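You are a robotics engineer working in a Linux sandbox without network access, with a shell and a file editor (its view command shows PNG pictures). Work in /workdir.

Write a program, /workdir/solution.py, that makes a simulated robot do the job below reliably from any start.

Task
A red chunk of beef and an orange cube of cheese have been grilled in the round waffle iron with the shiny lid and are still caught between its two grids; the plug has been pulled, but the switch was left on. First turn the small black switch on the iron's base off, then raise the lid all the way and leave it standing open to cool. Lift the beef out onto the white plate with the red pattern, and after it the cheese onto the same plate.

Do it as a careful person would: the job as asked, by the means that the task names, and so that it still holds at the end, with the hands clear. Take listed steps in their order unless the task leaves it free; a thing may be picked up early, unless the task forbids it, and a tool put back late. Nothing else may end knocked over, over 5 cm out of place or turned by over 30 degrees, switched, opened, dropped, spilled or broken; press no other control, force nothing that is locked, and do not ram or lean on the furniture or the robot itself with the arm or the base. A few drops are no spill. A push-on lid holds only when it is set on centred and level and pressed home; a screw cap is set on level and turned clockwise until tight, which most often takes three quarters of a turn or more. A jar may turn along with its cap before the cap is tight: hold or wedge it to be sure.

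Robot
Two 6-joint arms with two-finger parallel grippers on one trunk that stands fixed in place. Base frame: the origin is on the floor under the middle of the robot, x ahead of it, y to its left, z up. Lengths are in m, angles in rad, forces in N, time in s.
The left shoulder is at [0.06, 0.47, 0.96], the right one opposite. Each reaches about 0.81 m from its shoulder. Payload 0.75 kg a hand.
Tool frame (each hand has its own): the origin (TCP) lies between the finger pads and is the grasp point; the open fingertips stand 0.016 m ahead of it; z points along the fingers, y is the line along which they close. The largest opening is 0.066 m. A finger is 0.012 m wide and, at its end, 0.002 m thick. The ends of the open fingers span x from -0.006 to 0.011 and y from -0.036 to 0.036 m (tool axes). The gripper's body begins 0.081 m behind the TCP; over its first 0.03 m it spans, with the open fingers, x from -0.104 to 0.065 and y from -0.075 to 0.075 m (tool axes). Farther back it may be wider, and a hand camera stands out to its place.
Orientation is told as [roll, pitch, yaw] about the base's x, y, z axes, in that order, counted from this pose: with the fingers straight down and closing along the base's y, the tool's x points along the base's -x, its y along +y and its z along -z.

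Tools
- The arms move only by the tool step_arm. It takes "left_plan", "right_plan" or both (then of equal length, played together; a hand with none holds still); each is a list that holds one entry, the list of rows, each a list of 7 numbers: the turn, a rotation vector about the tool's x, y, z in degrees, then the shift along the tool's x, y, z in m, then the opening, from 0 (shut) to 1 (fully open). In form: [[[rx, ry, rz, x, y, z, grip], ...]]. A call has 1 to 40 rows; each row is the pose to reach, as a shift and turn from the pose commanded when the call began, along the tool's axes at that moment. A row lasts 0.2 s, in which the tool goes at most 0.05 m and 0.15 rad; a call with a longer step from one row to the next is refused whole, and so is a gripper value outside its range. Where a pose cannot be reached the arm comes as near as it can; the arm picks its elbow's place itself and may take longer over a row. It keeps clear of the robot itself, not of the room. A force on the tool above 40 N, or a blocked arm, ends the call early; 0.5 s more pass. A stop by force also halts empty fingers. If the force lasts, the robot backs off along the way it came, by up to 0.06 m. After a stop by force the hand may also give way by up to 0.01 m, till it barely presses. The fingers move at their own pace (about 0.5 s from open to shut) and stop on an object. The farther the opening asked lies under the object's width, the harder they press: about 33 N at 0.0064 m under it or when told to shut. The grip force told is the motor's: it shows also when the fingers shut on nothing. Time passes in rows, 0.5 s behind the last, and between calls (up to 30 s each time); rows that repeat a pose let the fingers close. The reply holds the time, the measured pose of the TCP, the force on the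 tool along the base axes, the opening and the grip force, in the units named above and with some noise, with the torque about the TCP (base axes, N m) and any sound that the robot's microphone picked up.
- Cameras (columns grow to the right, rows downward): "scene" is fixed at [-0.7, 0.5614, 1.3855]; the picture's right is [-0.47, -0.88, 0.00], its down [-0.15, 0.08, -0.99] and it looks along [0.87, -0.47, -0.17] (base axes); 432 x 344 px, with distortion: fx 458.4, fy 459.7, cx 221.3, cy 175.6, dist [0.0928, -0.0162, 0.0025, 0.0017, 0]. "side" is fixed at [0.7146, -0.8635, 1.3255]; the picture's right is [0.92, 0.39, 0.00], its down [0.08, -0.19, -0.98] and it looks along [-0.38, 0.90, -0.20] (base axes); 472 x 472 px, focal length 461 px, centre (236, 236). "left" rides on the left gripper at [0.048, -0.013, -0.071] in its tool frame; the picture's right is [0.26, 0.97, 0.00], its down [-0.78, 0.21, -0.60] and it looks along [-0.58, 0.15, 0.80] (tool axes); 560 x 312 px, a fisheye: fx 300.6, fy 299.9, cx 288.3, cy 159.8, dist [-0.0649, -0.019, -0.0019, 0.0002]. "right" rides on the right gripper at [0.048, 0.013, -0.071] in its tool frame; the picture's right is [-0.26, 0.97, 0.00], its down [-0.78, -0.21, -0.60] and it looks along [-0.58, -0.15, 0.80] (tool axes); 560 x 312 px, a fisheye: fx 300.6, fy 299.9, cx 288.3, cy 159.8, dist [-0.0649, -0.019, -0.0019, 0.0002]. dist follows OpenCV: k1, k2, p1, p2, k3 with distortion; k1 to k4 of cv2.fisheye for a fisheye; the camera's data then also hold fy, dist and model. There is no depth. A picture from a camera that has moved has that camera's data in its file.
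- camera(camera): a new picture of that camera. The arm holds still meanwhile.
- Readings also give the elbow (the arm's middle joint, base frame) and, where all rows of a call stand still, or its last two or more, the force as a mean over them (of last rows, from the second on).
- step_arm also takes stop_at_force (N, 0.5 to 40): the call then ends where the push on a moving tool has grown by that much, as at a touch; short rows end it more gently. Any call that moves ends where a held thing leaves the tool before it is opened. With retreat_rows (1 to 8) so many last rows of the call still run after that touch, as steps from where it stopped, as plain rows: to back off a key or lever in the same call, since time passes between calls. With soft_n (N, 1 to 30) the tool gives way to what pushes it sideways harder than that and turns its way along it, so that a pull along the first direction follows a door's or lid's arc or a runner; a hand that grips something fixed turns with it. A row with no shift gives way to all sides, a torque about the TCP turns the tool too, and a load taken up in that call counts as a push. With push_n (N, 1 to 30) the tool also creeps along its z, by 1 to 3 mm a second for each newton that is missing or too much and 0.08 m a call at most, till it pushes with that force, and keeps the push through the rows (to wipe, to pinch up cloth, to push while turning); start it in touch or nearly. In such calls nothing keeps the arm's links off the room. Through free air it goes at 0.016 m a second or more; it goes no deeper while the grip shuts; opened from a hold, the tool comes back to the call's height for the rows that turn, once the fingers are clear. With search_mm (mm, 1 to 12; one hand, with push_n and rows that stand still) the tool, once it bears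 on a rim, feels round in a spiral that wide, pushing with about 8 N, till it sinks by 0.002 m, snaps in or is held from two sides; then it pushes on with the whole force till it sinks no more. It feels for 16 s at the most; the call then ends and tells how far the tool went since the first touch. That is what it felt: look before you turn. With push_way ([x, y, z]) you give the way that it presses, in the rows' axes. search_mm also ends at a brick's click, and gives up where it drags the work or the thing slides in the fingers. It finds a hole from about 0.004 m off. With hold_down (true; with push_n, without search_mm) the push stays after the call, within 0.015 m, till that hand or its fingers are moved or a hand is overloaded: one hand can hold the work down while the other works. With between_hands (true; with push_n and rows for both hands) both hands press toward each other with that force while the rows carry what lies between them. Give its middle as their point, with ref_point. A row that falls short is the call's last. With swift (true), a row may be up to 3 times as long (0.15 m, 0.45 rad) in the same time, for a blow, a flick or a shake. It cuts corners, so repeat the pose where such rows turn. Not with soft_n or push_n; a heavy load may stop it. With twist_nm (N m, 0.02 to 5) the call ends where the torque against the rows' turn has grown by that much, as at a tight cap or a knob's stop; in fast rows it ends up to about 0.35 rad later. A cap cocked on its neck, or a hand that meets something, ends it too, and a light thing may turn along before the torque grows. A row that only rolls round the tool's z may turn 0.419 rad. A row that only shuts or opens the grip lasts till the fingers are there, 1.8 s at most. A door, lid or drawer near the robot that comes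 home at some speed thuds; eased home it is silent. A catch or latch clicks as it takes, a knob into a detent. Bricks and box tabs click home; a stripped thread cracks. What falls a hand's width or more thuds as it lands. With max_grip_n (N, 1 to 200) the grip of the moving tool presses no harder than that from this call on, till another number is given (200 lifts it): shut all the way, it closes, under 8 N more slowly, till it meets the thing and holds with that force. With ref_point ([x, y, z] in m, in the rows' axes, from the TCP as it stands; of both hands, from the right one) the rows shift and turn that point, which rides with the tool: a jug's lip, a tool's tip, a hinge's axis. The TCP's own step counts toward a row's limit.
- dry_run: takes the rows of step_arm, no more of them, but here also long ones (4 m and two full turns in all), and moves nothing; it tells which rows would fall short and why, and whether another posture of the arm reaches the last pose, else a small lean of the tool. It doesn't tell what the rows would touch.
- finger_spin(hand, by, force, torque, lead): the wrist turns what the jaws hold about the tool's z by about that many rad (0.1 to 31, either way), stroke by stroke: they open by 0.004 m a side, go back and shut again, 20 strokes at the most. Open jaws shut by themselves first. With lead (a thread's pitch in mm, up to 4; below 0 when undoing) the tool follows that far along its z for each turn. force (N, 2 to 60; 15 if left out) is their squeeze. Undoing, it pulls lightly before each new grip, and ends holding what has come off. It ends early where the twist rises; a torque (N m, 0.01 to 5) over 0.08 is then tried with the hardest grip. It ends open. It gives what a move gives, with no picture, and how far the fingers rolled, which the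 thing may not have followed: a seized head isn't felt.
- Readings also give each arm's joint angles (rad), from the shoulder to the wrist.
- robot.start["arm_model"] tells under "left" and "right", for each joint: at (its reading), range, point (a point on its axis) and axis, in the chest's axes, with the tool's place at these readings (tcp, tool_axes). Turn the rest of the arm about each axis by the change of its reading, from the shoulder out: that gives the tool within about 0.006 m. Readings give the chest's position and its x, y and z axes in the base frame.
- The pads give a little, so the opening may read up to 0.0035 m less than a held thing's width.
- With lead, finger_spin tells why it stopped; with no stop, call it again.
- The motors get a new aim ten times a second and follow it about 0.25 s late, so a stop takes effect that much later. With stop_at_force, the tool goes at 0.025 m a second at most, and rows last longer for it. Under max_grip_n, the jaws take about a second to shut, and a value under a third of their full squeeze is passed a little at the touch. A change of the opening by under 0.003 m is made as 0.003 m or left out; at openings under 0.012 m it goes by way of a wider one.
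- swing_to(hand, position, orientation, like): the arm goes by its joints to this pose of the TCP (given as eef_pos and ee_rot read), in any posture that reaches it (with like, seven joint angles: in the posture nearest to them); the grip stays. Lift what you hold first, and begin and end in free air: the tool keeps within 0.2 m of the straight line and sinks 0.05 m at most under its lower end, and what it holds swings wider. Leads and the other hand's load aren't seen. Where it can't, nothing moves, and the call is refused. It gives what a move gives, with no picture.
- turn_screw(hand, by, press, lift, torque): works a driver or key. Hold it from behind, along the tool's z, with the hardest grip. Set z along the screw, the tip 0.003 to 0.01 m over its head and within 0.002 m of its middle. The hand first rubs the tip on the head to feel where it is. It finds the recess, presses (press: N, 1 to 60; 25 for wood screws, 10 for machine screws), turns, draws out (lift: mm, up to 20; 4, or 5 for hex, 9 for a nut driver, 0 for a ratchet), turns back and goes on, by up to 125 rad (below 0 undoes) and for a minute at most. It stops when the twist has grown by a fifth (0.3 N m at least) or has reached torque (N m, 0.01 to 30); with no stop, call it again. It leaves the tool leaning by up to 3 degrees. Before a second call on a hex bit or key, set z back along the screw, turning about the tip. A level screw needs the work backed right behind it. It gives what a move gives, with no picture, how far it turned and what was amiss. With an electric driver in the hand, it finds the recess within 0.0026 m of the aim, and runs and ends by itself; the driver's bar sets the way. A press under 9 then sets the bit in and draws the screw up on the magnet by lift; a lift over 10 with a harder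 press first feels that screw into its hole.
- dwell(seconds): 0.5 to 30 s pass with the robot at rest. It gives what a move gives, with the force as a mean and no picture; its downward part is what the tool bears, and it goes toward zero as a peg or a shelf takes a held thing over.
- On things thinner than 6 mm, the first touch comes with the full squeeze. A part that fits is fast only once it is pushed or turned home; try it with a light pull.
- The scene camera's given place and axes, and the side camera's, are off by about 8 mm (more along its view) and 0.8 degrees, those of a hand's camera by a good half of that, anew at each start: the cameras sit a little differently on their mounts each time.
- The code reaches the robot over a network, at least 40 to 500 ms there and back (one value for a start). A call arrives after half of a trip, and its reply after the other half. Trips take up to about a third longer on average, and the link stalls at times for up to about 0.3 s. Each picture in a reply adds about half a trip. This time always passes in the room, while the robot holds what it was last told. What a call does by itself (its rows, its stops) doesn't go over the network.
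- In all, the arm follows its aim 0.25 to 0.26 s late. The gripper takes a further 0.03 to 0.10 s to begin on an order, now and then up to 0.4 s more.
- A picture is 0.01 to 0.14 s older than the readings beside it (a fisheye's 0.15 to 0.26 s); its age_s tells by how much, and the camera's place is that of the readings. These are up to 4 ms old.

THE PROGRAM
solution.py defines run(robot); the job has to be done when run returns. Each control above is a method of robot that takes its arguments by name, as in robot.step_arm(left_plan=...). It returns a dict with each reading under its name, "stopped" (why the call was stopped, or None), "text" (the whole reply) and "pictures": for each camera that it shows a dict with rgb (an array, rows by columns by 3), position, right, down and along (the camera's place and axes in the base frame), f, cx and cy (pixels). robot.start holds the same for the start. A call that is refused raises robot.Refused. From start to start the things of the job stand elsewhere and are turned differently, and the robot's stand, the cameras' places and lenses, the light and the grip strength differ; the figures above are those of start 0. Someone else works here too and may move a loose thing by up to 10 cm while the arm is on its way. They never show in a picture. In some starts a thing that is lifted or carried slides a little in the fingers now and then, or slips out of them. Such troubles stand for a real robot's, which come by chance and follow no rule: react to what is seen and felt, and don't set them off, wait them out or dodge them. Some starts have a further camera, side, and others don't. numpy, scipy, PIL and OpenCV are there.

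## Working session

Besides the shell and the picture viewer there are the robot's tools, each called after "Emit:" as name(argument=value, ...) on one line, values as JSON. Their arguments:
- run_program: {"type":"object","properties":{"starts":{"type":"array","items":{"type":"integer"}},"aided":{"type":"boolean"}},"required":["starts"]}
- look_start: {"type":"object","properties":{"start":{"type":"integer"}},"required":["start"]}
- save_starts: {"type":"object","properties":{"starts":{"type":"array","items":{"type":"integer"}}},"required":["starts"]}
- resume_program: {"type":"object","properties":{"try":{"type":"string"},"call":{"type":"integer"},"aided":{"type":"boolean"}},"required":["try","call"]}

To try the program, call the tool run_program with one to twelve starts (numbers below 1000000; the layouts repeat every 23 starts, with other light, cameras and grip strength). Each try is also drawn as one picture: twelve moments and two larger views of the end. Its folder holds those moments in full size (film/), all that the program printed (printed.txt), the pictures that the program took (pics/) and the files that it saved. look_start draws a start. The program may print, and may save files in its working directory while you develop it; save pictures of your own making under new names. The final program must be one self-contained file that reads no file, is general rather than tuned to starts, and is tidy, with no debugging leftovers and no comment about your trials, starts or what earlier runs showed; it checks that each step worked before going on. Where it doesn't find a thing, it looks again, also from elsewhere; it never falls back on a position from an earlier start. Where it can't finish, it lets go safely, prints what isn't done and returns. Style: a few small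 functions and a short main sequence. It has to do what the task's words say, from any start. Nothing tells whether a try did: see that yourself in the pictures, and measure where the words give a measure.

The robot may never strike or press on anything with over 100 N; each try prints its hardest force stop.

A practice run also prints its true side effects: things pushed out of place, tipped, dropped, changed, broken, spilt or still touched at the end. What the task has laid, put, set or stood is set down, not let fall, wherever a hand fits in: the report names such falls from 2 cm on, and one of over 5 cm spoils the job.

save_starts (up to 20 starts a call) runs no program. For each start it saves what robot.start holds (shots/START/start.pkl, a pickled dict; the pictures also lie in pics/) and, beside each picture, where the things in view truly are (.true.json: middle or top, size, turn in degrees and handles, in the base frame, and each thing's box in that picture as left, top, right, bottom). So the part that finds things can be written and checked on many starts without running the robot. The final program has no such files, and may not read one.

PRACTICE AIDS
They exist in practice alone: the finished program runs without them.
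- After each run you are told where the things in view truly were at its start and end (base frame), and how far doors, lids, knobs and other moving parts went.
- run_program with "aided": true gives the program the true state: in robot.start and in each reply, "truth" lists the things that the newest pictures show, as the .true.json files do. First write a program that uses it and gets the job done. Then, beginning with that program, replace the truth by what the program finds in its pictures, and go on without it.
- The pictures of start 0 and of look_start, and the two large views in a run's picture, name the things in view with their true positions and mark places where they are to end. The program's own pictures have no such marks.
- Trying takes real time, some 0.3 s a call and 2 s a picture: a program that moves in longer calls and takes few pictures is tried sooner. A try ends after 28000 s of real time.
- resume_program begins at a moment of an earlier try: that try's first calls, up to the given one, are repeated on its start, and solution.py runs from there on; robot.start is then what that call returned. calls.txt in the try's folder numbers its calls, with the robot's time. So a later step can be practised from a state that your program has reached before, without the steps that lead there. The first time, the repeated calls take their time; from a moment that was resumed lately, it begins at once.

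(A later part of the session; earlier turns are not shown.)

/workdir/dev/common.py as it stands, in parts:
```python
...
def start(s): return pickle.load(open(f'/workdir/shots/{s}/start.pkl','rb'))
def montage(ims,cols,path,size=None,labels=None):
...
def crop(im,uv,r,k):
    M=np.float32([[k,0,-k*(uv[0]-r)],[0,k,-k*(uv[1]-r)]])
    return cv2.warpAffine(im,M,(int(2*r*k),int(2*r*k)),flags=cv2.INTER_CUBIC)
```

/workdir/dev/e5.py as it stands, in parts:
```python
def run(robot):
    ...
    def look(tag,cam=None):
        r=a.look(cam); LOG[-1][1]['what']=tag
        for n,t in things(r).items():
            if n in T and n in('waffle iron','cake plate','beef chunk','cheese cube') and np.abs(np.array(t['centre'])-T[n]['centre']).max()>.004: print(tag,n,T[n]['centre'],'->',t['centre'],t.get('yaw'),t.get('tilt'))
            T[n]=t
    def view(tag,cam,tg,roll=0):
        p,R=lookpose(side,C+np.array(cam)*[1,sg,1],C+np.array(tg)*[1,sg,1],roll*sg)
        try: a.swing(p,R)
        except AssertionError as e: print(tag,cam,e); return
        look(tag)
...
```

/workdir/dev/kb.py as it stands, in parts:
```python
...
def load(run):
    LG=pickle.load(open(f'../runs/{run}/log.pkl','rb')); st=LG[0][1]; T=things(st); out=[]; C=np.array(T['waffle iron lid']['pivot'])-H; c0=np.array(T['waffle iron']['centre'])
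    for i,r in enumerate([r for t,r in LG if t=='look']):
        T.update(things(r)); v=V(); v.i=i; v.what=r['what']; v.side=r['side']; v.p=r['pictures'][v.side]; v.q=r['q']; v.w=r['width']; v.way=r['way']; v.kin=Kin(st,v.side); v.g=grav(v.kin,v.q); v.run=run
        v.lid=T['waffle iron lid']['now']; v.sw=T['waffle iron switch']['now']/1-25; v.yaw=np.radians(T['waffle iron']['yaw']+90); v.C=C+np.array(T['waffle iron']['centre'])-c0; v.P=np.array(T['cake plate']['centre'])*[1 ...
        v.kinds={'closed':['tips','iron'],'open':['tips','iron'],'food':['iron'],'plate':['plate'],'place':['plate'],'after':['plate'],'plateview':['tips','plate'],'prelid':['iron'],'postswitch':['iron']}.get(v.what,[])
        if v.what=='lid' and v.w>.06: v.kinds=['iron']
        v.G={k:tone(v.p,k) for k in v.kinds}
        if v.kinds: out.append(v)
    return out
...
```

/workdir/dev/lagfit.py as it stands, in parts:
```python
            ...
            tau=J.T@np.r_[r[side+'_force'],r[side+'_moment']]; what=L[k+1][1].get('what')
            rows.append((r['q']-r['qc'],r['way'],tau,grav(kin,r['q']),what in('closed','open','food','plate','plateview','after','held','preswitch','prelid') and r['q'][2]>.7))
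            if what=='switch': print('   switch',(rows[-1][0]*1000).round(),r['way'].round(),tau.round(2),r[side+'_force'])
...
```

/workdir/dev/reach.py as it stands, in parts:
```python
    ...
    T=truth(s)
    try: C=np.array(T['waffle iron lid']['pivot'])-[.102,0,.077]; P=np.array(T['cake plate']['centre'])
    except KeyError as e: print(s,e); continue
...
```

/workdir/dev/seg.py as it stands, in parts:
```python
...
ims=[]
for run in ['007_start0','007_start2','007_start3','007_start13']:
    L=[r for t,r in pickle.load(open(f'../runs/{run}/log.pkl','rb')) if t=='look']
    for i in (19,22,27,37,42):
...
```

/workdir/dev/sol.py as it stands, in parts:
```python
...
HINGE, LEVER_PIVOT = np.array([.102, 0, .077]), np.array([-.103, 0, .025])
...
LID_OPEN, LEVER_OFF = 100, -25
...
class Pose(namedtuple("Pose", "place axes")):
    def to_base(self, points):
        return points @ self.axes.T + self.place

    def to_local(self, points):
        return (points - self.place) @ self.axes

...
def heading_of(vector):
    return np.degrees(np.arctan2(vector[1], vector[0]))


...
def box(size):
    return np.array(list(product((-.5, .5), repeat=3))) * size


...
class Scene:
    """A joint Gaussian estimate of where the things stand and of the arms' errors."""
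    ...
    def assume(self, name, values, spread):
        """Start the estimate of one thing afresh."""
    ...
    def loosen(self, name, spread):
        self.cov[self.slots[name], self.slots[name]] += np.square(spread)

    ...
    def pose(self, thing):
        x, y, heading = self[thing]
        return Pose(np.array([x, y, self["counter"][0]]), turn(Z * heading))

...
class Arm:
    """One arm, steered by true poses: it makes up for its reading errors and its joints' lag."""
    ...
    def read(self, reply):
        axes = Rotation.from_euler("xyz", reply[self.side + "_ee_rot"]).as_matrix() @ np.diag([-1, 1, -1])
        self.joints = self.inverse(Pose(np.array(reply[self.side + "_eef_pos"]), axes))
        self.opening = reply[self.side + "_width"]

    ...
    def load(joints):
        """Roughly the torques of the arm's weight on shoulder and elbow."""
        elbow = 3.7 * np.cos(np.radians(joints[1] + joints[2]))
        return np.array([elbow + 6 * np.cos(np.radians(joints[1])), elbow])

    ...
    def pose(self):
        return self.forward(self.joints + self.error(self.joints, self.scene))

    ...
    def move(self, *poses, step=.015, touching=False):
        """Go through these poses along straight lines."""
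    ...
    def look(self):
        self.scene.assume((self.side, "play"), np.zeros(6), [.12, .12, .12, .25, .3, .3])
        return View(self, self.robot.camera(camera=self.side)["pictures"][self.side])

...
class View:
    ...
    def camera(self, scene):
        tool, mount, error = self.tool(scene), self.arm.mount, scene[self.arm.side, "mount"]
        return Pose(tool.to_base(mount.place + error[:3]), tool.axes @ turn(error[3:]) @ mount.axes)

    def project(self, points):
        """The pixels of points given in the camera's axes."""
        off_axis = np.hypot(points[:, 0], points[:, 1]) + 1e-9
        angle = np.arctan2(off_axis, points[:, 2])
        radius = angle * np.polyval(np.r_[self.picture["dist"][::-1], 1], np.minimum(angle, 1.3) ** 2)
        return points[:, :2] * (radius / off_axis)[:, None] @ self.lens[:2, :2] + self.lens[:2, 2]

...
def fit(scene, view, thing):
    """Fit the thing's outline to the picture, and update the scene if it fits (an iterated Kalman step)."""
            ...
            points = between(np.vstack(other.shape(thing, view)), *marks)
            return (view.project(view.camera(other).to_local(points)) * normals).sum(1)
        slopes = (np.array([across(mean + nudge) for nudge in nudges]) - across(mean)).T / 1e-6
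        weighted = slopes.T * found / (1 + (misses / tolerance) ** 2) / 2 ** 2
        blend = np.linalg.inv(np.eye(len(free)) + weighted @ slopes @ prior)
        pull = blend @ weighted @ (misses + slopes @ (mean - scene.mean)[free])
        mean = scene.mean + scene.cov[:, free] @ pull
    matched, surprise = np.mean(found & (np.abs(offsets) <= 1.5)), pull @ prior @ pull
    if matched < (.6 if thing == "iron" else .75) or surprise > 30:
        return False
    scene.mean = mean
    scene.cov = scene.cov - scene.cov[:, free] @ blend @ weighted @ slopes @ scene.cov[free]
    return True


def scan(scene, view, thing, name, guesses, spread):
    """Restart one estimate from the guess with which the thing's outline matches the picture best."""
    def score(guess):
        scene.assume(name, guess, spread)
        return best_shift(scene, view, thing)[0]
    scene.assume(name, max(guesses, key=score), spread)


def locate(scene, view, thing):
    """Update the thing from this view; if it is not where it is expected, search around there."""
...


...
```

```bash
    if scene.cov[scene.slots[thing][0], scene.slots[thing][0]] < .03 ** 2 and fit(scene, view, thing):
        return True
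    before, steps = (scene.mean.copy(), scene.cov.copy()), np.linspace(-.12, .12, 7)
    scan(scene, view, thing, thing, [scene[thing] + [x, y, 0] for x, y in product(steps, steps)], [.03, .03, 0])
    if thing == "iron":
        scan(scene, view, thing, thing, [scene[thing] + Z * angle for angle in range(-48, 49, 6)], [.03, .03, 6])
    if fit(scene, view, thing):
        return True
    scene.mean, scene.cov = before
    return False


def blobs(view, food):
    """The outlines of the patches that have this food's colour."""
    red, green, blue = cv2.GaussianBlur(view.picture["rgb"].astype(np.float32), (0, 0), 1).transpose(2, 0, 1)
    if food == "beef":
        mask = red - green - np.abs(green - blue) > .25 * (red + 25)
    else:
        mask = np.min([(red - blue) / .53, (green - blue) / .2, (red - green) / .08], axis=0) > red + 25
    mask = cv2.morphologyEx(np.uint8(mask), cv2.MORPH_OPEN, np.ones((5, 5)))
    return [line[:, 0] for line in cv2.findContours(mask, cv2.RETR_EXTERNAL, cv2.CHAIN_APPROX_SIMPLE)[0]]


def overhang(view, camera, corners, blob):
    """By how many millimetres a rounded box reaches beyond a blob, in each direction of the picture."""
    corners = camera.to_local(corners)
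    pixel = np.linalg.norm(corners.mean(0)) / view.picture["f"]
    return 1000 * (((view.project(corners) @ COMPASS).max(0) - (blob @ COMPASS).max(0)) * pixel + EDGE_ROUNDING)


def fit_piece(view, camera, blob, size, centre, heading):
    """The cost and the pose of an upright box of this size that fills the blob."""
    corners = box(size - 2 * EDGE_ROUNDING)

    def misses(values):
        placed = Pose(values[:3], turn(Z * values[3])).to_base(corners)
        return np.r_[overhang(view, camera, placed, blob), (values[2] - centre[2]) / .0005]
    result = least_squares(misses, np.r_[centre, heading], loss="soft_l1", x_scale=[1, 1, 1, 3000], max_nfev=20)
    return result.cost, Piece(Pose(result.x[:3], turn(Z * result.x[3])), size)


def spot_food(scene, view, food, near):
    """Look for the food near a point, lying on any of its faces; note where it is."""
    if view is None:
        return False
    camera, fits = view.camera(scene), []
    for blob, level in product(blobs(view, food), scene["counter"] + [PAN_FLOOR, PLATE_WELL / 2]):
        along = camera.axes @ view.ray(blob.mean(0))
        centre = camera.place + along * (level + .015 - camera.place[2]) / min(along[2], -.01)
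        area = cv2.contourArea(blob) * (np.linalg.norm(centre - camera.place) / view.picture["f"]) ** 2
        ground = scene.height(centre, but=food)[0]
        if np.linalg.norm((centre - near)[:2]) > .14 or abs(ground - level) > .03 or not .0006 < area < .0035:
            continue
        ground = min(ground, level + .01 * (level < scene["counter"] + PAN_FLOOR))
        for face, heading in product(range(3), (0, 45, 90, 135)):
            size = np.roll(FOOD_SIZES[food], face)
            cost, piece = fit_piece(view, camera, blob, size, np.r_[centre[:2], ground + size[2] / 2], heading)
            fits.append((cost + 3 * (face > 0), piece))
    cost, piece = min(fits, key=lambda entry: entry[0], default=(np.inf, None))
    if cost < 25:
        scene.pieces[food] = piece
    return cost < 25


def slide_in_fingers(scene, view, food, corners):
    """How much lower than at its grasp the held piece hangs, judged by its lower outline."""
    tool, camera = view.tool(scene), view.camera(scene)
    middle = corners.mean(0)
    core = tool.to_base(corners + (middle - corners) * 1.73 * EDGE_ROUNDING / np.linalg.norm(corners[0] - middle))
    lower = -Z @ camera.axes[:, :2] @ COMPASS > .7 * np.linalg.norm(Z @ camera.axes[:, :2])
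    centre = view.project(camera.to_local(core)).mean(0)
    blob = max(blobs(view, food), key=lambda line: cv2.pointPolygonTest(line, tuple(centre), True), default=None)
    if blob is None:
        raise Trouble(f"the {food} is not to be seen in the fingers")
    return min(np.arange(-.008, .02, .0005),
               key=lambda slide: np.abs(overhang(view, camera, core - Z * slide, blob)[lower]).sum())


# ---------------------------------------------------------------- searching

def sweep(arms, targets, elevations=(55, 40)):
    """Views of these points, one after the other, by one arm at a time."""
    for elevation, arm in product(elevations, arms):
        if not any(other.holding for other in arms if other is not arm):
            for other in arms:
                if other is not arm:
                    other.park()
            for target in targets(arm):
                far = max(.3, np.linalg.norm(target - arm.shoulder) - .3)
                view = arm.look_at(target, .2 if arm.holding else far, elevation, arm.heading_to(target))
                if view:
                    yield view, target


def around(point):
    return lambda arm: [point + [x, y, 0] for x, y in product((0, -.08, .08), repeat=2)]


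def find_iron(scene, arms):
    """Search the counter for the iron, and look at it from three sides to calibrate the arm nearest to it."""
    def counter(arm):
        return [np.array([x, y * arm.outward, scene["counter"][0] + .06]) for x in (.5, .65) for y in (.2, .03, .37)]
    for view, target in sweep(arms, counter):
        fit(scene, view, "fingers")
        scene.assume("iron", [*target[:2], 0], .1)
        if locate(scene, view, "iron"):
            arm = arms[0] if scene["iron"][1] > 0 else arms[1]
            if arm is not view.arm:
                view.arm.park()
            if sum(examine_iron(scene, arm, side, far) for side, far in ((0, .34), (50, .3), (25, .26))) >= 2:
                return arm
    raise Trouble("the iron is not to be found")


def examine_iron(scene, arm, side, distance, elevation=45):
    iron = scene.pose("iron")
    view = arm.look_at(iron.to_base(np.array([-.02, 0, .06])), distance, elevation, scene["iron"][2] - side * arm.outward)
    if view:
        fit(scene, view, "fingers")
    return locate(scene, view, "iron")


def find(scene, arms, thing):
    """Look for a thing where it was last, then around there and from elsewhere."""
    for view, target in sweep(arms, around(scene.pose(thing).place + Z * .02)):
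        if locate(scene, view, thing):
            return
    raise Trouble(f"the {thing} is not to be found")


def find_plate(scene, arms):
    """Search the counter on both sides of the iron for the plate."""
    def counter(arm):
        return [scene.pose("iron").to_base(np.array([0, y, .02])) for y in (-.3, .3, -.45, .45, -.6, .6)]
    for view, target in sweep(arms, counter):
        scene.assume("plate", [*target[:2], 0], [.1, .1, 0])
        if locate(scene, view, "plate"):
            return find(scene, arms, "plate")
    raise Trouble("the plate is not to be found")


def find_food(scene, arms, food, near):
    """Look for the food at a point, in the pan and on the plate, then around that point."""
    def places(arm):
        return [near, scene.pose("iron").place + Z * PAN_FLOOR, scene.pose("plate").place] + around(near)(arm)[1:]
    for view, target in sweep(arms, places):
        for thing in "iron", "plate":
            if np.linalg.norm((scene.pose(thing).place - target)[:2]) < .1:
                locate(scene, view, thing)
        if spot_food(scene, view, food, target):
            return scene.pieces[food]
    raise Trouble(f"the {food} is not to be found")


# ---------------------------------------------------------------- the switch and the lid

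def front_heading(scene, arm, point):
    """A heading for work at the iron's front that keeps the wrist bent."""
    aside = (arm.heading_to(point) - scene["iron"][2]) * arm.outward
    return scene["iron"][2] + arm.outward * max(aside + 22, -30)


def watch_front(scene, arms, arm):
    """Take a fresh look at the iron's front, with the hand turned as for the work there."""
    for distance in .24, .28, .32:
        front = scene.pose("iron").to_base(np.array([-.06, 0, .06]))
        view = arm.look_at(front, distance, 30, arm.heading_to(front), roll=90 * arm.outward)
        if locate(scene, view, "iron"):
            return view
        find(scene, arms, "iron")
    raise Trouble("the iron's front is not to be seen")


def switch_is_off(scene, arms, arm):
    scene.assume("lever", scene["lever"], 20)
    view = watch_front(scene, arms, arm)
    scan(scene, view, "iron", "lever", [[angle] for angle in range(LEVER_OFF, 1 - LEVER_OFF, 5)], 8)
    return fit(scene, view, "iron") and scene["lever"][0] < LEVER_OFF + 6


def press_switch(scene, arm, attempt):
    """Press the lever down with the shut fingertips, a little deeper at each attempt."""
    iron = scene.pose("iron")
    axes = aim(front_heading(scene, arm, iron.place), 35, 90 * arm.outward)
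    above, below = (pose_with(TIP, iron.to_base(LEVER_PIVOT + [-.0155, 0, z]), axes) for z in (.024, -.004 - .002 * attempt))
    outside = above.shifted(-.04 * iron.axes[:, 0])
    if not arm.reaches(outside, above, below):
        raise Trouble("the switch is out of reach")
    arm.move(outside)
    arm.set_opening(0)
    try:
        arm.settle(above)
        goal = below
        for _ in range(3):
            arm.move(goal, step=.006, touching=True)
            short = below.place - arm.pose.place
            if short[2] > -.001:
                break
            goal = goal.shifted(np.clip(short, -.004, .004))
    finally:
        scene.loosen("iron", [.001, .001, .5])
        arm.move(above, outside.shifted(Z * .02))
        arm.set_opening(FULL_OPENING)


def lid_is_open(scene, arms, arm):
    for distance, side in (.38, 40), (.42, 25), (.34, 50):
        middle = scene.pose("iron").to_base(np.array([.04, 0, .15]))
        view = arm.look_at(middle, distance, 25, scene["iron"][2] - side * arm.outward)
        if view:
            scan(scene, view, "iron", "lid", [[angle] for angle in range(4, LID_OPEN + 1, 3)], 3)
        if locate(scene, view, "iron"):
            return scene["lid"][0] > LID_OPEN - 1.5
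    raise Trouble("the lid is not to be seen")


def handle_pose(scene, arm, angle):
    """The pose in which the fingers pinch the handle from above and below, with the lid at this angle."""
    iron = scene.pose("iron")
    handle = iron.to_base(hinged(HANDLE[-1], angle))
    along = aim(front_heading(scene, arm, handle), 10)[:, 2]
    closing = np.cross(along, iron.axes[:, 1]) * arm.outward
    closing /= np.linalg.norm(closing)
    return pose_with(PINCH * [1, 0, 0], handle, np.c_[np.cross(closing, along), closing, along])


def raise_lid(scene, arms, arm, attempt):
    """Take the handle wherever it stands and lead it along its arc to the stop."""
    if scene["lid"][0] < 45:
        watch_front(scene, arms, arm)
    arc = [handle_pose(scene, arm, angle) for angle in np.linspace(scene["lid"][0], LID_OPEN + .7 + .5 * attempt, 24)]
    if not arm.reaches(arc[0].backed(.07), *arc):
        raise Trouble("the lid's handle is out of reach")
    arm.swing(arm.readings_for(arc[0].backed(.07)))
    arm.set_opening(.046)
    try:
        arm.settle(arc[0].backed(.03))
        arm.settle(arc[0])
        arm.set_opening(0, force=12)
        if arm.opening < .005:
            raise Trouble("the fingers have missed the handle")
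        arm.move(*arc[1:], touching=True)
    finally:
        scene.loosen("iron", [.002, .002, 1])
        free = arm.pose.shifted(Z * .004)
        arm.set_opening(.048)
        arm.settle(free.backed(.004))
        arm.move(free.backed(.08))
        arm.set_opening(FULL_OPENING)


# ---------------------------------------------------------------- the food

Carry = namedtuple("Carry", "cost arm grasp corners")


def hand_fits(scene, food, pose, opening):
    fingers = np.vstack(both_fingers(np.r_[FINGERTIP, FINGER_ROOT], opening))
    points = np.vstack([HAND_BODY] + [(fingers[k] + part * (fingers[j] - fingers[k]))
                                      for k, j in FINGER_EDGES for part in (0, .25, .5, .75, 1)])
    points = pose.to_base(points)
    return (points[:, 2] > scene.height(points, but=food) + .0005).all()


FINGER_EDGES = [(k + 12 * finger, k + 4 + 12 * finger) for k in range(8) for finger in (0, 1)]


def width_of(corners):
    return np.ptp(corners[:, 1])


def grasps(scene, arm, food, piece):
    """The ways in which this arm can take the piece by two opposite sides."""
    for quarter, dip in product((0, 90, 180, 270), (55, 46, 65, 75, 40, 35)):
        pose = pose_with(PINCH, piece.pose.place, aim(heading_of(piece.pose.axes[:, 0]) + quarter, dip))
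        corners = pose.to_local(piece.pose.to_base(box(piece.size)))
        if arm.reaches(pose, pose.backed(.065), lifted(pose)) and hand_fits(scene, food, pose, width_of(corners) + .014):
            askew = abs(arm.inverse(pose)[3])
            yield Carry(abs(dip - 55) / 20 + askew / 60, arm, pose, corners)


def lifted(pose):
    return pose.backed(.025).shifted(Z * .04)


def landing(scene, food, carry, spots):
    """The cost and the pose for setting the held piece down on the best of these (cost, place, heading)."""
    dip = np.degrees(np.arcsin(-carry.grasp.axes[2, 2]))
    options = [(cost + abs(tilt) / 5, place, aim(heading, dip + tilt))
               for (cost, place, heading), tilt in product(spots, (0, -5, 5, -10))]
    for cost, place, axes in sorted(options, key=lambda option: option[0]):
        pose = pose_with(carry.corners.mean(0), place, axes)
        corners = pose.to_base(carry.corners)
        ground = scene.height(corners, but=food)
        pose = pose.shifted(Z * ((ground - corners[:, 2]).max() + .001))
        if (np.ptp(ground) < .008 and ground.max() < place[2] + .012 and carry.arm.reaches(pose, lifted(pose))
                and hand_fits(scene, food, pose, width_of(carry.corners) + .01)):
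            return cost, pose
    return np.inf, None


def plate_spots(scene, arm, food):
    """Places in the plate's well; the beef leaves room for the cheese."""
    middle = scene.pose("plate").place + Z * PLATE_WELL
    heading = arm.heading_to(middle)
    if food == "beef":
        offsets = zip((0, 1.5, 3, 4.5), [(.021, 0), (0, -.027), (-.014, -.027), (-.026, -.027)])
    else:
        steps = np.arange(-.04, .041, .005)
        offsets = [(np.hypot(x, y) / .008, (x, y)) for x, y in product(steps, steps) if np.hypot(x, y) < .045]
    return [(cost, middle + turn(Z * heading) @ [x, y * arm.outward, 0], heading) for cost, (x, y) in offsets]


def best_carry(scene, arms, food, piece, spots):
    """The easiest way for one of the arms to bring the piece to one of its spots, or None."""
    options = [carry._replace(cost=carry.cost + landing(scene, food, carry, spots(arm))[0] + 2 * rank)
               for rank, arm in enumerate(arms) for carry in grasps(scene, arm, food, piece)]
    return min((carry for carry in options if carry.cost < np.inf), key=lambda carry: carry.cost, default=None)


def passing_spots(scene, taker, food, piece):
    """Places from which the other arm can serve the piece: its side of the pan, or else the counter."""
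    iron, plate = scene.pose("iron").place, scene.pose("plate").place
    towards = -aim(taker.heading_to(iron), 0)[:, 2]
    places = [(0, iron + towards * .03 + Z * PAN_FLOOR), (1, iron + towards * .042 + Z * PAN_FLOOR)]
    places += [(20, iron + (plate - iron) * part) for part in (.45, .55, .65)]
    spots = []
    for cost, place in places:
        heading = taker.heading_to(place)
        passed = [Piece(Pose(place + Z * piece.size[2] / 2, turn(Z * (heading + quarter))), piece.size) for quarter in (0, 90)]
        if all(best_carry(scene, [taker], food, each, lambda arm: plate_spots(scene, arm, food)) for each in passed):
            spots += [(cost, place, heading + quarter) for quarter in (0, 90, -90)]
    return spots


def plan_carry(scene, arms, food):
    """A carry with the thing it goes to and its spots: to the plate, or else to where the other arm can take over."""
    piece = scene.pieces[food]
    choices = [(arms, "plate", lambda arm: plate_spots(scene, arm, food))]
    choices += [([giver], "iron", lambda arm, taker=taker: passing_spots(scene, taker, food, piece))
                for giver, taker in (arms, arms[::-1])]
    for able, thing, spots in choices:
        known = {arm: spots(arm) for arm in able}
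        carry = best_carry(scene, able, food, piece, known.get)
        if carry:
            return carry, thing, spots
    raise Trouble(f"no arm can bring the {food} to the plate")


def pick_up(scene, food, carry):
    """Look at the piece from just before it, take it gently and lift it; returns the carry as it was made."""
    arm, expected = carry.arm, scene.pieces[food].pose.place
    arm.swing(arm.readings_for(lifted(carry.grasp).backed(.06)))
    arm.move(carry.grasp.backed(.065))
    view = arm.look()
    for thing in "iron", "plate":
        if np.linalg.norm((scene.pose(thing).place - expected)[:2]) < .09:
            fit(scene, view, thing)
    if not spot_food(scene, view, food, expected) or np.linalg.norm(scene.pieces[food].pose.place - expected) > .015:
        raise Trouble(f"the {food} is not where it was")
    piece = scene.pieces[food]
    grasp = pose_with(PINCH, piece.pose.place, carry.grasp.axes)
    arm.set_opening(width_of(carry.corners) + .014)
    arm.settle(grasp.backed(.03))
    arm.settle(grasp, step=.008)
    corners = carry.corners + arm.pose.to_local(piece.pose.place) * [1, 0, 1] - PINCH
    arm.set_opening(0, force=5)
    if not arm.holding:
        raise Trouble(f"the fingers have missed the {food}")
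    carry = carry._replace(grasp=arm.pose, corners=corners)
    del scene.pieces[food]
    return carry


def set_down(scene, arms, food, carry, thing, spots):
    """Carry the piece over its spot, check from there where things are, and lower it until it stands."""
    arm = carry.arm
    arm.move(lifted(arm.pose), step=.008)
    for _ in range(4):
        pose = landing(scene, food, carry, spots(arm))[1]
        if pose is None:
            break
        expected = scene.pose(thing).place
        arm.swing(arm.readings_for(lifted(pose).backed(.015)))
        view = arm.look()
        if not locate(scene, view, thing):
            find(scene, arms, thing)
        elif np.linalg.norm(scene.pose(thing).place - expected) < .02:
            slide = slide_in_fingers(scene, view, food, carry.corners)
            hanging = carry._replace(corners=carry.corners - slide * arm.pose.axes[2])
            return lower(arm, landing(scene, food, hanging, spots(arm))[1] or pose.shifted(Z * slide))
    raise Trouble(f"there is no place for the {food} within reach")


def lower(arm, pose):
    arm.settle(pose.shifted(Z * .015))
    arm.move(pose, step=.004, touching=True)


def let_go(arm):
    pose = arm.pose
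    arm.set_opening(arm.opening + .011 if arm.holding else .05)
    arm.move(pose.backed(.02).shifted(Z * .01), lifted(pose).backed(.04), step=.008)
    arm.set_opening(FULL_OPENING)


def carry_once(scene, arms, food, trace):
    """One carry of the piece; if it goes wrong while the piece is held, the piece is put back."""
    carry, thing, spots = plan_carry(scene, arms, food)
    arm = carry.arm
    arms.sort(key=lambda other: other is not arm)
    arms[1].park()
    try:
        carry = pick_up(scene, food, carry)
        set_down(scene, arms, food, carry, thing, spots)
    except Trouble:
        if arm.holding:
            arm.move(lifted(arm.pose))
            arm.swing(arm.readings_for(lifted(carry.grasp)))
            lower(arm, carry.grasp)
        raise
    finally:
        if arm.grip < 1:
            trace[food] = arm.pose.place
            let_go(arm)


def is_served(scene, arms, food, trace):
    piece = find_food(scene, arms, food, trace.setdefault(food, scene.pose("iron").place + Z * PAN_FLOOR))
    trace[food] = piece.pose.place
    return np.linalg.norm((piece.pose.place - scene.pose("plate").place)[:2]) < .055


# ---------------------------------------------------------------- the job

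def achieve(is_done, act, attempts):
    """Act until a fresh look shows that it is done."""
    for attempt in range(attempts + 1):
        try:
            if is_done():
                return
            if attempt < attempts:
                act(attempt)
        except Trouble as trouble:
            print("Trying again:", trouble)
    raise Trouble(f"it has not worked in {attempts} attempts")


def run(robot):
    scene = Scene(counter=robot.start["chest position"][2] - .06)
    arms = [Arm(robot, side, scene) for side in ("left", "right")]
    to_do, trace = ["switch the iron off", "open the lid", "serve the beef", "serve the cheese"], {}
    try:
        arm = find_iron(scene, arms)
        arms.sort(key=lambda other: other is not arm)
        achieve(lambda: switch_is_off(scene, arms, arm), lambda attempt: press_switch(scene, arm, attempt), 4)
        to_do.pop(0)
        achieve(lambda: scene["lid"][0] > 45 and lid_is_open(scene, arms, arm), lambda attempt: raise_lid(scene, arms, arm, attempt), 4)
        to_do.pop(0)
        find_plate(scene, arms)
        for food in FOOD_SIZES:
            achieve(lambda: is_served(scene, arms, food, trace), lambda _: carry_once(scene, arms, food, trace), 7)
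            to_do.pop(0)
    except (Trouble, robot.Refused) as trouble:
        print(f"Stopped: {trouble}. Not done: {', '.join(to_do)}.")
    for arm in arms:
        arm.park()
E
python -c "
import sol" && wc sol.py
```

```text
  956  5278 45124 sol.py
```

```bash
cd /workdir/dev
python - <<'E'
s=open('sol.py').read()
s=s.replace('''        arm.move(*arc[1:], touching=True)
''','''        scene.assume("lid", [LID_OPEN], 3)
        arm.move(*arc[1:], touching=True)
''')
s=s.replace('''    if matched < (.6 if''','''    #D print("   fit", thing, len(pixels), "matched %.2f surprise %.1f" % (matched, surprise)); show(view, pixels, found & (np.abs(offsets) <= 1.5))
    if matched < (.6 if''')
s=s.replace('''    if cost < 25:
        scene.pieces''','''    #D print("   spot", food, "cost %.1f" % cost, piece and (piece.pose.place.round(4), round(heading_of(piece.pose.axes[:, 0])), piece.size))
    if cost < 25:
        scene.pieces''')
open('sol.py','w').write(s)
E
cat > replay.py <<'E'
import sys,time,pickle,numpy as np
from common import montage
np.set_printoptions(linewidth=200,suppress=True)
SHOWN=[]
def show(view,pixels,ok):
    im=view.picture['rgb'].copy()
    for u,o in zip(pixels,ok): cv2.circle(im,tuple(int(x+.5) for x in u),1,(0,255,0) if o else (255,0,0),-1)
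    SHOWN.append(im[::-1,::-1].copy())
exec(open('sol.py').read().replace('#D ',''))
class Rb: pass
def replay(run):
    LG=pickle.load(open(f'../runs/{run}/log.pkl','rb')); rb=Rb(); rb.start=LG[0][1]; T={t['name']:t for t in rb.start['truth']}
    L=[r for t,r in LG if t=='look']; side=L[0]['side']; scene=Scene(.9); arm=Arm(rb,side,scene); C=np.array(T['waffle iron lid']['pivot'])-HINGE
    scene.assume('iron',[C[0]-.06,C[1]+.09,0],.1); scene.assume('plate',np.r_[np.array(T['cake plate']['centre'][:2])+[.05,-.08],0],[.1,.1,0]); food='beef'; print(run,C,T['cake plate']['centre'])
    for i,r in enumerate(L):
        T.update({t['name']:t for t in r['truth']}); w=r['what']; t0=time.time()
        if i in(2,4,5,6) or w in('switch','preswitch','prelid','lid','place','placed'): continue
        arm.read(r['reading']); arm.grip=0 if w in('held','plate') else 1
        rb.camera=lambda camera:r; view=arm.look(); print(i,w); tn={'beef':'beef chunk','cheese':'cheese cube'}
        if w=='closed': fit(scene,view,'fingers'); locate(scene,view,'iron')
        if w=='postswitch': scan(scene,view,'iron','lever',[[a] for a in range(-25,26,5)],8); fit(scene,view,'iron'); print('   lever',scene['lever'],T['waffle iron switch']['now']-25); scene.loosen('iron',[.002,.002,1])
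        if w=='open':
            scan(scene,view,'iron','lid',[[a] for a in range(4,101,3)],3); locate(scene,view,'iron'); print('   lid',scene['lid'],T['waffle iron lid']['now'])
            if i==18: locate(scene,view,'plate')
            for f in tn: spot_food(scene,view,f,C); print('     true',T[tn[f]]['centre'],T[tn[f]]['yaw'])
        if w=='food': fit(scene,view,'iron'); spot_food(scene,view,food,C); print('     true',T[tn[food]]['centre'],T[tn[food]]['yaw'])
        if w=='grasp': corners=arm.pose.to_local(scene.pieces[food].pose.to_base(box(scene.pieces[food].size))); print('   piece in tool',(corners.mean(0)*1000).round(1)); corners[:,1]-=corners[:,1].mean()
        if w in('plate','after','plateview'): locate(scene,view,'plate'); print('   plate',scene['plate'].round(4),T['cake plate']['centre'])
        if w=='plate':
            sl=slide_in_fingers(scene,view,food,corners); print('   slide %.1f'%(sl*1000),'centre',(arm.pose.to_base(corners.mean(0))-Z*sl).round(4),T[tn[food]]['centre'])
        if w=='after': food='cheese'
        if w=='plateview':
            for f in tn: spot_food(scene,view,f,scene.pose('plate').place); print('     true',T[tn[f]]['centre'],T[tn[f]]['yaw'])
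        if w in('closed','open'): print('   iron',scene['iron'].round(4),scene['counter'].round(4),scene['lid'].round(1),scene['lever'].round(1),'t %.1f'%(time.time()-t0))
    print([(scene[side,k]).round(4) for k in('zero','sag','mount')])
for run in sys.argv[1:]: replay(run)
montage(SHOWN[:24],4,'m1.png')
E
python replay.py 007_start0
```

```text
007_start0 [0.6  0.28 0.9 ] [0.513, 0.002, 0.912]
0 closed
   fit fingers 92 matched 0.91 surprise 2.8
   fit iron 146 matched 0.60 surprise 2.1
   iron [0.6154 0.2811 2.6777] [0.9003] [4.8] [24.8] t 1.9
1 closed
   fit fingers 92 matched 1.00 surprise 0.1
   fit iron 162 matched 0.79 surprise 8.7
   iron [ 0.6134  0.2805 -0.405 ] [0.8995] [4.8] [24.7] t 0.4
3 closed
   fit fingers 92 matched 0.68 surprise 0.1
   fit iron 167 matched 0.77 surprise 4.7
   iron [0.6069 0.2872 0.8594] [0.8998] [5.3] [25.5] t 0.4
10 postswitch
   fit iron 106 matched 0.81 surprise 6.5
   lever [-24.91897001] -25.0
18 open
   fit iron 220 matched 0.77 surprise 5.2
   lid [88.21796395] 89.6
   fit plate 28 matched 0.86 surprise 1.3
   spot beef cost 31.8 (array([0.6054, 0.2496, 0.9635]), 11, array([0.035, 0.045, 0.03 ]))
     true [0.601, 0.247, 0.965] 90.0
   spot cheese cost 3.6 (array([0.6012, 0.3166, 0.9642]), -179, array([0.03 , 0.036, 0.028]))
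     true [0.6, 0.312, 0.964] 90.0
   iron [0.6017 0.2847 0.5427] [0.8999] [88.2] [-25.1] t 2.2
19 open
   fit iron 216 matched 0.77 surprise 0.8
   lid [75.90907726] 89.6
   spot beef cost 29.4 (array([0.6162, 0.2511, 0.9538]), 4, array([0.035, 0.045, 0.03 ]))
     true [0.601, 0.247, 0.965] 90.0
   spot cheese cost 3.5 (array([0.6024, 0.3176, 0.9644]), -1, array([0.03 , 0.036, 0.028]))
     true [0.6, 0.312, 0.964] 90.0
   iron [0.6022 0.2853 0.4096] [0.9001] [75.9] [-24.8] t 1.8
20 open
   fit iron 176 matched 0.81 surprise 2.0
   lid [88.63278934] 89.6
   spot beef cost 17.5 (array([0.6056, 0.2482, 0.9621]), 5, array([0.035, 0.045, 0.03 ]))
     true [0.601, 0.247, 0.965] 90.0
   spot cheese cost 3.6 (array([0.6014, 0.3168, 0.9642]), -3, array([0.03 , 0.036, 0.028]))
     true [0.6, 0.312, 0.964] 90.0
   iron [0.6019 0.2857 0.5695] [0.9] [88.6] [-25.2] t 1.8
21 food
   fit iron 252 matched 0.88 surprise 2.8
   spot beef cost 18.0 (array([0.6171, 0.2551, 0.9577]), 4, array([0.035, 0.045, 0.03 ]))
     true [0.601, 0.247, 0.965] 90.0
22 food
   fit iron 182 matched 0.93 surprise 1.4
   spot beef cost 13.8 (array([0.6179, 0.2561, 0.9581]), 5, array([0.035, 0.045, 0.03 ]))
     true [0.601, 0.247, 0.965] 90.0
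23 grasp
   piece in tool [ 3.8  6.6 24.6]
24 grasp
   piece in tool [ 3.4  8.4 20.1]
25 held
26 plate
   fit plate 43 matched 1.00 surprise 3.5
   plate [0.5172 0.0074 0.    ] [0.513, 0.002, 0.912]
   slide -4.0 centre [0.4516 0.0355 1.008 ] [0.437, 0.04, 1.014]
27 plate
   fit plate 63 matched 1.00 surprise 2.9
   plate [0.5173 0.0067 0.    ] [0.513, 0.002, 0.912]
   slide -4.5 centre [0.4838 0.0014 0.9561] [0.47, 0.007, 0.962]
30 after
   fit plate 86 matched 1.00 surprise 2.5
   plate [0.5171 0.0063 0.    ] [0.512, 0.001, 0.912]
31 food
   fit iron 215 matched 0.83 surprise 0.4
   spot cheese cost 1.5 (array([0.6034, 0.3168, 0.963 ]), 179, array([0.03 , 0.036, 0.028]))
     true [0.6, 0.312, 0.964] 90.0
32 food
   fit iron 172 matched 0.90 surprise 1.3
   spot cheese cost 0.8 (array([0.6034, 0.3171, 0.9626]), 0, array([0.03 , 0.036, 0.028]))
     true [0.6, 0.312, 0.964] 90.0
33 grasp
   piece in tool [2.1 5.3 5.8]
34 grasp
   piece in tool [5.  5.9 5. ]
35 held
36 plate
   fit plate 44 matched 1.00 surprise 1.0
   plate [0.5171 0.0062 0.    ] [0.512, 0.001, 0.912]
   slide 0.0 centre [0.4779 0.0782 1.0149] [0.473, 0.074, 1.017]
37 plate
   fit plate 71 matched 1.00 surprise 0.7
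   plate [0.517 0.006 0.   ] [0.512, 0.001, 0.912]
   slide 0.0 centre [0.5083 0.0416 0.9595] [0.503, 0.038, 0.962]
40 after
   fit plate 86 matched 1.00 surprise 12.5
   plate [0.5167 0.0052 0.    ] [0.507, -0.003, 0.912]
41 plateview
   fit plate 93 matched 1.00 surprise 7.4
   plate [0.5157 0.0052 0.    ] [0.507, -0.003, 0.912]
   spot beef cost 92.2 (array([ 0.4988, -0.0229,  0.9179]), 55, array([0.035, 0.045, 0.03 ]))
     true [0.485, -0.024, 0.92] 47.0
   spot cheese cost 15.7 (array([0.5317, 0.0227, 0.917 ]), 132, array([0.03 , 0.036, 0.028]))
     true [0.524, 0.014, 0.919] 41.0
42 plateview
   fit plate 114 matched 1.00 surprise 8.5
   plate [0.5146 0.0052 0.    ] [0.507, -0.003, 0.912]
   spot beef cost 61.0 (array([ 0.4967, -0.022 ,  0.9168]), 50, array([0.035, 0.045, 0.03 ]))
     true [0.485, -0.024, 0.92] 47.0
   spot cheese cost 7.2 (array([0.5308, 0.0224, 0.9166]), 131, array([0.03 , 0.036, 0.028]))
     true [0.524, 0.014, 0.919] 41.0
[array([-0.1832, -0.5636,  0.4719,  1.9535, -0.8757,  1.1819]), array([0.0758, 0.0429]), array([ 0.0014, -0.0058,  0.0013, -0.2671, -0.149 ,  0.1619])]
```

```bash
cd /workdir/dev; cat > foodfit.py <<'E'
import sys; sys.argv=sys.argv[:1]
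src=open('replay.py').read().split('def replay')[0]; exec(src.replace("replace('#D ','')","replace('#X','')"))
from scipy.optimize import least_squares
obs={'beef':[],'cheese':[]}; tn={'beef':'beef chunk','cheese':'cheese cube'}; ims=[]
for run in ['007_start0','007_start2','007_start3','007_start13']:
    LG=pickle.load(open(f'../runs/{run}/log.pkl','rb')); rb=Rb(); rb.start=LG[0][1]; T={t['name']:t for t in rb.start['truth']}
    L=[r for t,r in LG if t=='look']; side=L[0]['side']; scene=Scene(.9); arm=Arm(rb,side,scene); C=np.array(T['waffle iron lid']['pivot'])-HINGE
    scene.assume('iron',[C[0],C[1],0],.002); scene.assume('plate',np.r_[np.array(T['cake plate']['centre'][:2]),0],[.1,.1,0])
    for i,r in enumerate(L):
        T.update({t['name']:t for t in r['truth']}); w=r['what']
        if w not in('closed','open','food'): continue
        arm.read(r['reading']); rb.camera=lambda camera:r; view=arm.look()
        scene.assume('lid',[T['waffle iron lid']['now']],1); scene.assume('lever',[T['waffle iron switch']['now']-25],1)
        if w=='closed': fit(scene,view,'fingers')
        if i==18: scene.loosen('iron',[.003,.003,2])
        ok=locate(scene,view,'iron')
        if w=='closed' or not ok: continue
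        cam=view.camera(scene)
        for f in tn:
            if f=='beef' and i>23 or w=='food' and f=='cheese' and i<23: continue
            t=T[tn[f]]; c=scene.pose('iron').to_base(np.array([0.001,-.033,.065] if f=='beef' else [0,.032,.064])); uv=view.project(cam.to_local(c[None]))[0]
            bl=max(blobs(view,f),key=lambda l:cv2.pointPolygonTest(l,tuple(uv),True))
            if bl[:,1].min()<2 or bl[:,1].max()>309: continue
            obs[f].append((view,cam,Pose(c,scene.pose('iron').axes),bl,run,i))
    print(T['beef chunk'],T['cheese cube'])
for f in obs:
    def res(v,o):
        global EDGE_ROUNDING; EDGE_ROUNDING=v[3]
        return overhang(o[0],o[1],o[2].to_base(box(v[:3]-2*v[3])+v[4:7]),o[3])
    r=least_squares(lambda v:np.concatenate([res(v,o) for o in obs[f]]),np.r_[FOOD_SIZES[f],.003,0,0,0],loss='soft_l1',x_scale=.001); print(f,(r.x*1000).round(1))
    for o in obs[f]:
        print(o[4],o[5],res(r.x,o).round().astype(int))
        if f=='beef':
            from common import crop
            im=o[0].picture['rgb'].copy(); uv=o[3].mean(0); rad=np.ptp(o[3][:,0])*.8; k=110/rad
            im=crop((255*(im/255.)**.6).astype(np.uint8),uv,rad,k); cv2.polylines(im,[np.int32((o[3]-uv+rad)*k)],True,(0,255,0)); 
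            for u in o[0].project(o[1].to_local(o[2].to_base(box(np.array(FOOD_SIZES[f]))))): cv2.circle(im,tuple(np.int32((u-uv+rad)*k).tolist()),2,(0,200,255),-1)
            ims.append(im[::-1,::-1])
montage(ims,6,'m1.png')
E
python foodfit.py
```

```text
{'name': 'beef chunk', 'centre': [0.485, -0.024, 0.92], 'size': [0.045, 0.035, 0.03], 'yaw': 47.0, 'tilt': 0, 'foot_top_z': [0.905, 0.935]} {'name': 'cheese cube', 'centre': [0.524, 0.014, 0.919], 'size': [0.036, 0.03, 0.028], 'yaw': 41.0, 'tilt': 0, 'foot_top_z': [0.905, 0.933]}
{'name': 'beef chunk', 'centre': [0.407, -0.535, 0.92], 'size': [0.045, 0.035, 0.03], 'yaw': 90.0, 'tilt': 0, 'foot_top_z': [0.905, 0.935]} {'name': 'cheese cube', 'centre': [0.411, -0.479, 0.919], 'size': [0.036, 0.03, 0.028], 'yaw': 85.0, 'tilt': 0, 'foot_top_z': [0.905, 0.933]}
{'name': 'beef chunk', 'centre': [0.36, -0.106, 0.92], 'size': [0.045, 0.035, 0.03], 'yaw': 31.0, 'tilt': 0, 'foot_top_z': [0.905, 0.935]} {'name': 'cheese cube', 'centre': [0.408, -0.074, 0.919], 'size': [0.036, 0.03, 0.028], 'yaw': 28.0, 'tilt': 0, 'foot_top_z': [0.905, 0.933]}
{'name': 'beef chunk', 'centre': [0.522, -0.701, 0.92], 'size': [0.045, 0.035, 0.03], 'yaw': 68.0, 'tilt': 0, 'foot_top_z': [0.905, 0.935]} {'name': 'cheese cube', 'centre': [0.542, -0.649, 0.919], 'size': [0.036, 0.03, 0.028], 'yaw': 66.0, 'tilt': 0, 'foot_top_z': [0.905, 0.933]}
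beef [33.3 41.1 28.5  4.1 -0.1  0.6  0.8]
007_start0 18 [-1 -2 -1  0  1  1  1  0  0 -1 -2  0  0 -1  0  0  0 -1 -1  0  0  1  0 -1]
007_start0 19 [ 0 -1  0  0  0  1  2  0  0  0  0  0  0  0  0  0  0  0  0 -1 -1  0  0  0]
007_start0 20 [ 0  0  0  0  0  0  0 -1 -1 -1 -1 -1 -1 -1  0  0 -2 -2 -1  0  0 -1 -1  0]
007_start0 21 [ 0  0 -1 -1 -1  0  1  0  0 -1 -1  0  0 -1  0  1  0  0  0 -1 -1  0  0  0]
007_start0 22 [ 0  1  1  1  1  1  2  1  2  2  2  2  2  0  0  0  0 -1 -1 -2 -1  0  0  0]
007_start2 18 [ 1  0 -2 -1 -1  0  1 -1 -1 -1 -2 -1 -1  1  0  1  1  1  1 -1 -1  0  0  1]
007_start2 19 [0 0 0 1 1 1 1 1 0 0 0 0 0 0 0 0 0 0 0 0 0 0 1 1]
007_start2 20 [ 1  0  0 -1 -1  0  1  0 -1 -1 -1 -1 -1  2  5  1  1  1  1  0  0  0  1  1]
007_start2 22 [-1 -1 -1  0  0  1  0  0 -1 -1 -1  0  0  1  1  1  1  1  0  1  1  1  1  0]
007_start3 18 [ 0  0  0  0  1  1 -1 -1 -1 -1 -2 -1  0 -1  0  0  0  0 -1  0  0  1  0  0]
007_start3 19 [ 1  0  0  0  0  1  2  0  0  0  0  0  0  0  0  1  1  0  0 -1 -1  0  0  1]
007_start3 20 [ 0  0  0  0  0  0  0 -1 -1 -1 -1  0  0 -1  0  0 -2 -1  0  0  0 -1  0  0]
007_start3 22 [1 2 1 0 0 1 2 1 1 1 1 2 2 0 0 0 1 0 0 0 0 0 1 1]
007_start13 18 [ 0 -2 -2 -1  0  0  0 -1 -1 -1 -1 -1  1  0  0  0  0  0  0 -1 -1 -1  0  0]
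007_start13 19 [-1  0  0  1  1  1  1  1  0  0  0  0  0  0  0  0  0 -2 -1  0  0  0  1 -1]
007_start13 20 [ 0  0  0 -2 -1  0  1  1 -1  0 -1 -1  0  3  5  1  0  0  1  0 -1 -1  0  0]
007_start13 22 [-1 -1  0  0  1  0  0  0  0 -1 -1  0  0  1  1  1  1 -1  0  0  1  1  1 -1]
cheese [31.3 36.2 28.   3.6 -0.5  0.1  1.1]
007_start0 18 [ 0 -1 -1  0  0  0  1  0  0  0 -1 -1  0  0  0  0  0 -1 -1 -1 -1  0 -1 -1]
007_start0 19 [-1 -1  0  0  0  0  0  0  0  0  0 -1 -1  0  0  0  0 -1 -1 -1  0  0  0  0]
007_start0 20 [ 0 -1 -1  0 -1  0  0  0  0 -1 -1 -1  0  0  0  0 -1  0  0  0  0  0  2  1]
007_start0 31 [ 1  0 -1  0  0  0  0  0  0  0  0  0  0 -1  0  0  0  0  0  0  0  0  0  0]
007_start0 32 [ 0  0  0  0  1  1  1  1  1  1  1  1  0  0  0 -1 -1 -1  0 -1  0  0  0  0]
007_start2 18 [ 1  0 -1  0  0  0  0 -1  0  0  0  0  3  2  0  1  0  0  0 -1  0  1  0  0]
007_start2 19 [1 0 1 1 0 0 1 0 0 0 0 0 1 0 0 0 0 0 1 1 1 1 0 0]
007_start2 20 [2 2 1 0 0 0 1 0 0 0 0 0 3 5 7 2 1 1 1 0 0 1 0 0]
007_start2 31 [-1 -1 -1 -1 -1 -1  0  0  0  1  1  1  2  2  2  2  1  1  1  1  0  0 -1 -2]
007_start2 32 [-1 -1 -1 -1 -1  0  0  0  0  1  1  1  2  2  2  2  1  1  1  1  0  0  0 -1]
007_start3 18 [ 0  0  0  0 -1 -1  0  0  0 -1 -1 -1 -1 -1  0  0  0 -1  0  0  0  0  0  0]
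007_start3 19 [-1 -1  0  0  0  0  0  0  0  0  0  0  0  0 -1  0  0  0  0 -1  0  0  0  0]
007_start3 20 [ 0  0  0  0  0  0  1  0  0 -1 -1 -1  0  0  0  0  0  0  1  0  0  0  2  2]
007_start3 32 [ 1  1  1  1  1  1  1  1  1  1  0  0  0  0  0  0 -1  0  0  0  0  1  1  1]
007_start13 18 [ 0 -1 -1  0  0 -1 -1 -1  0  0  0  0  3  2  0  0 -1 -1 -1 -1 -1  0 -1 -1]
007_start13 19 [-1  0  0  0  0  0  0  0  0  0  0  0  0  0  0  0 -1 -1  0  0  0  0  0  0]
007_start13 20 [ 0 -1 -1 -1 -1  0  0 -1  0  0  0  0  2  2  2  1  0 -1  0 -1 -1  0  0  0]
007_start13 31 [ 0  0  0  0  0  0  0  0  0 -1 -1 -1  0  0  0  0  0  0  1  1  1  1  1  0]
007_start13 32 [ 0  0  0  0  0  0  0  0  0  0 -1 -1  0  0  0  0  0  0  1  1  1  1  1  0]
```

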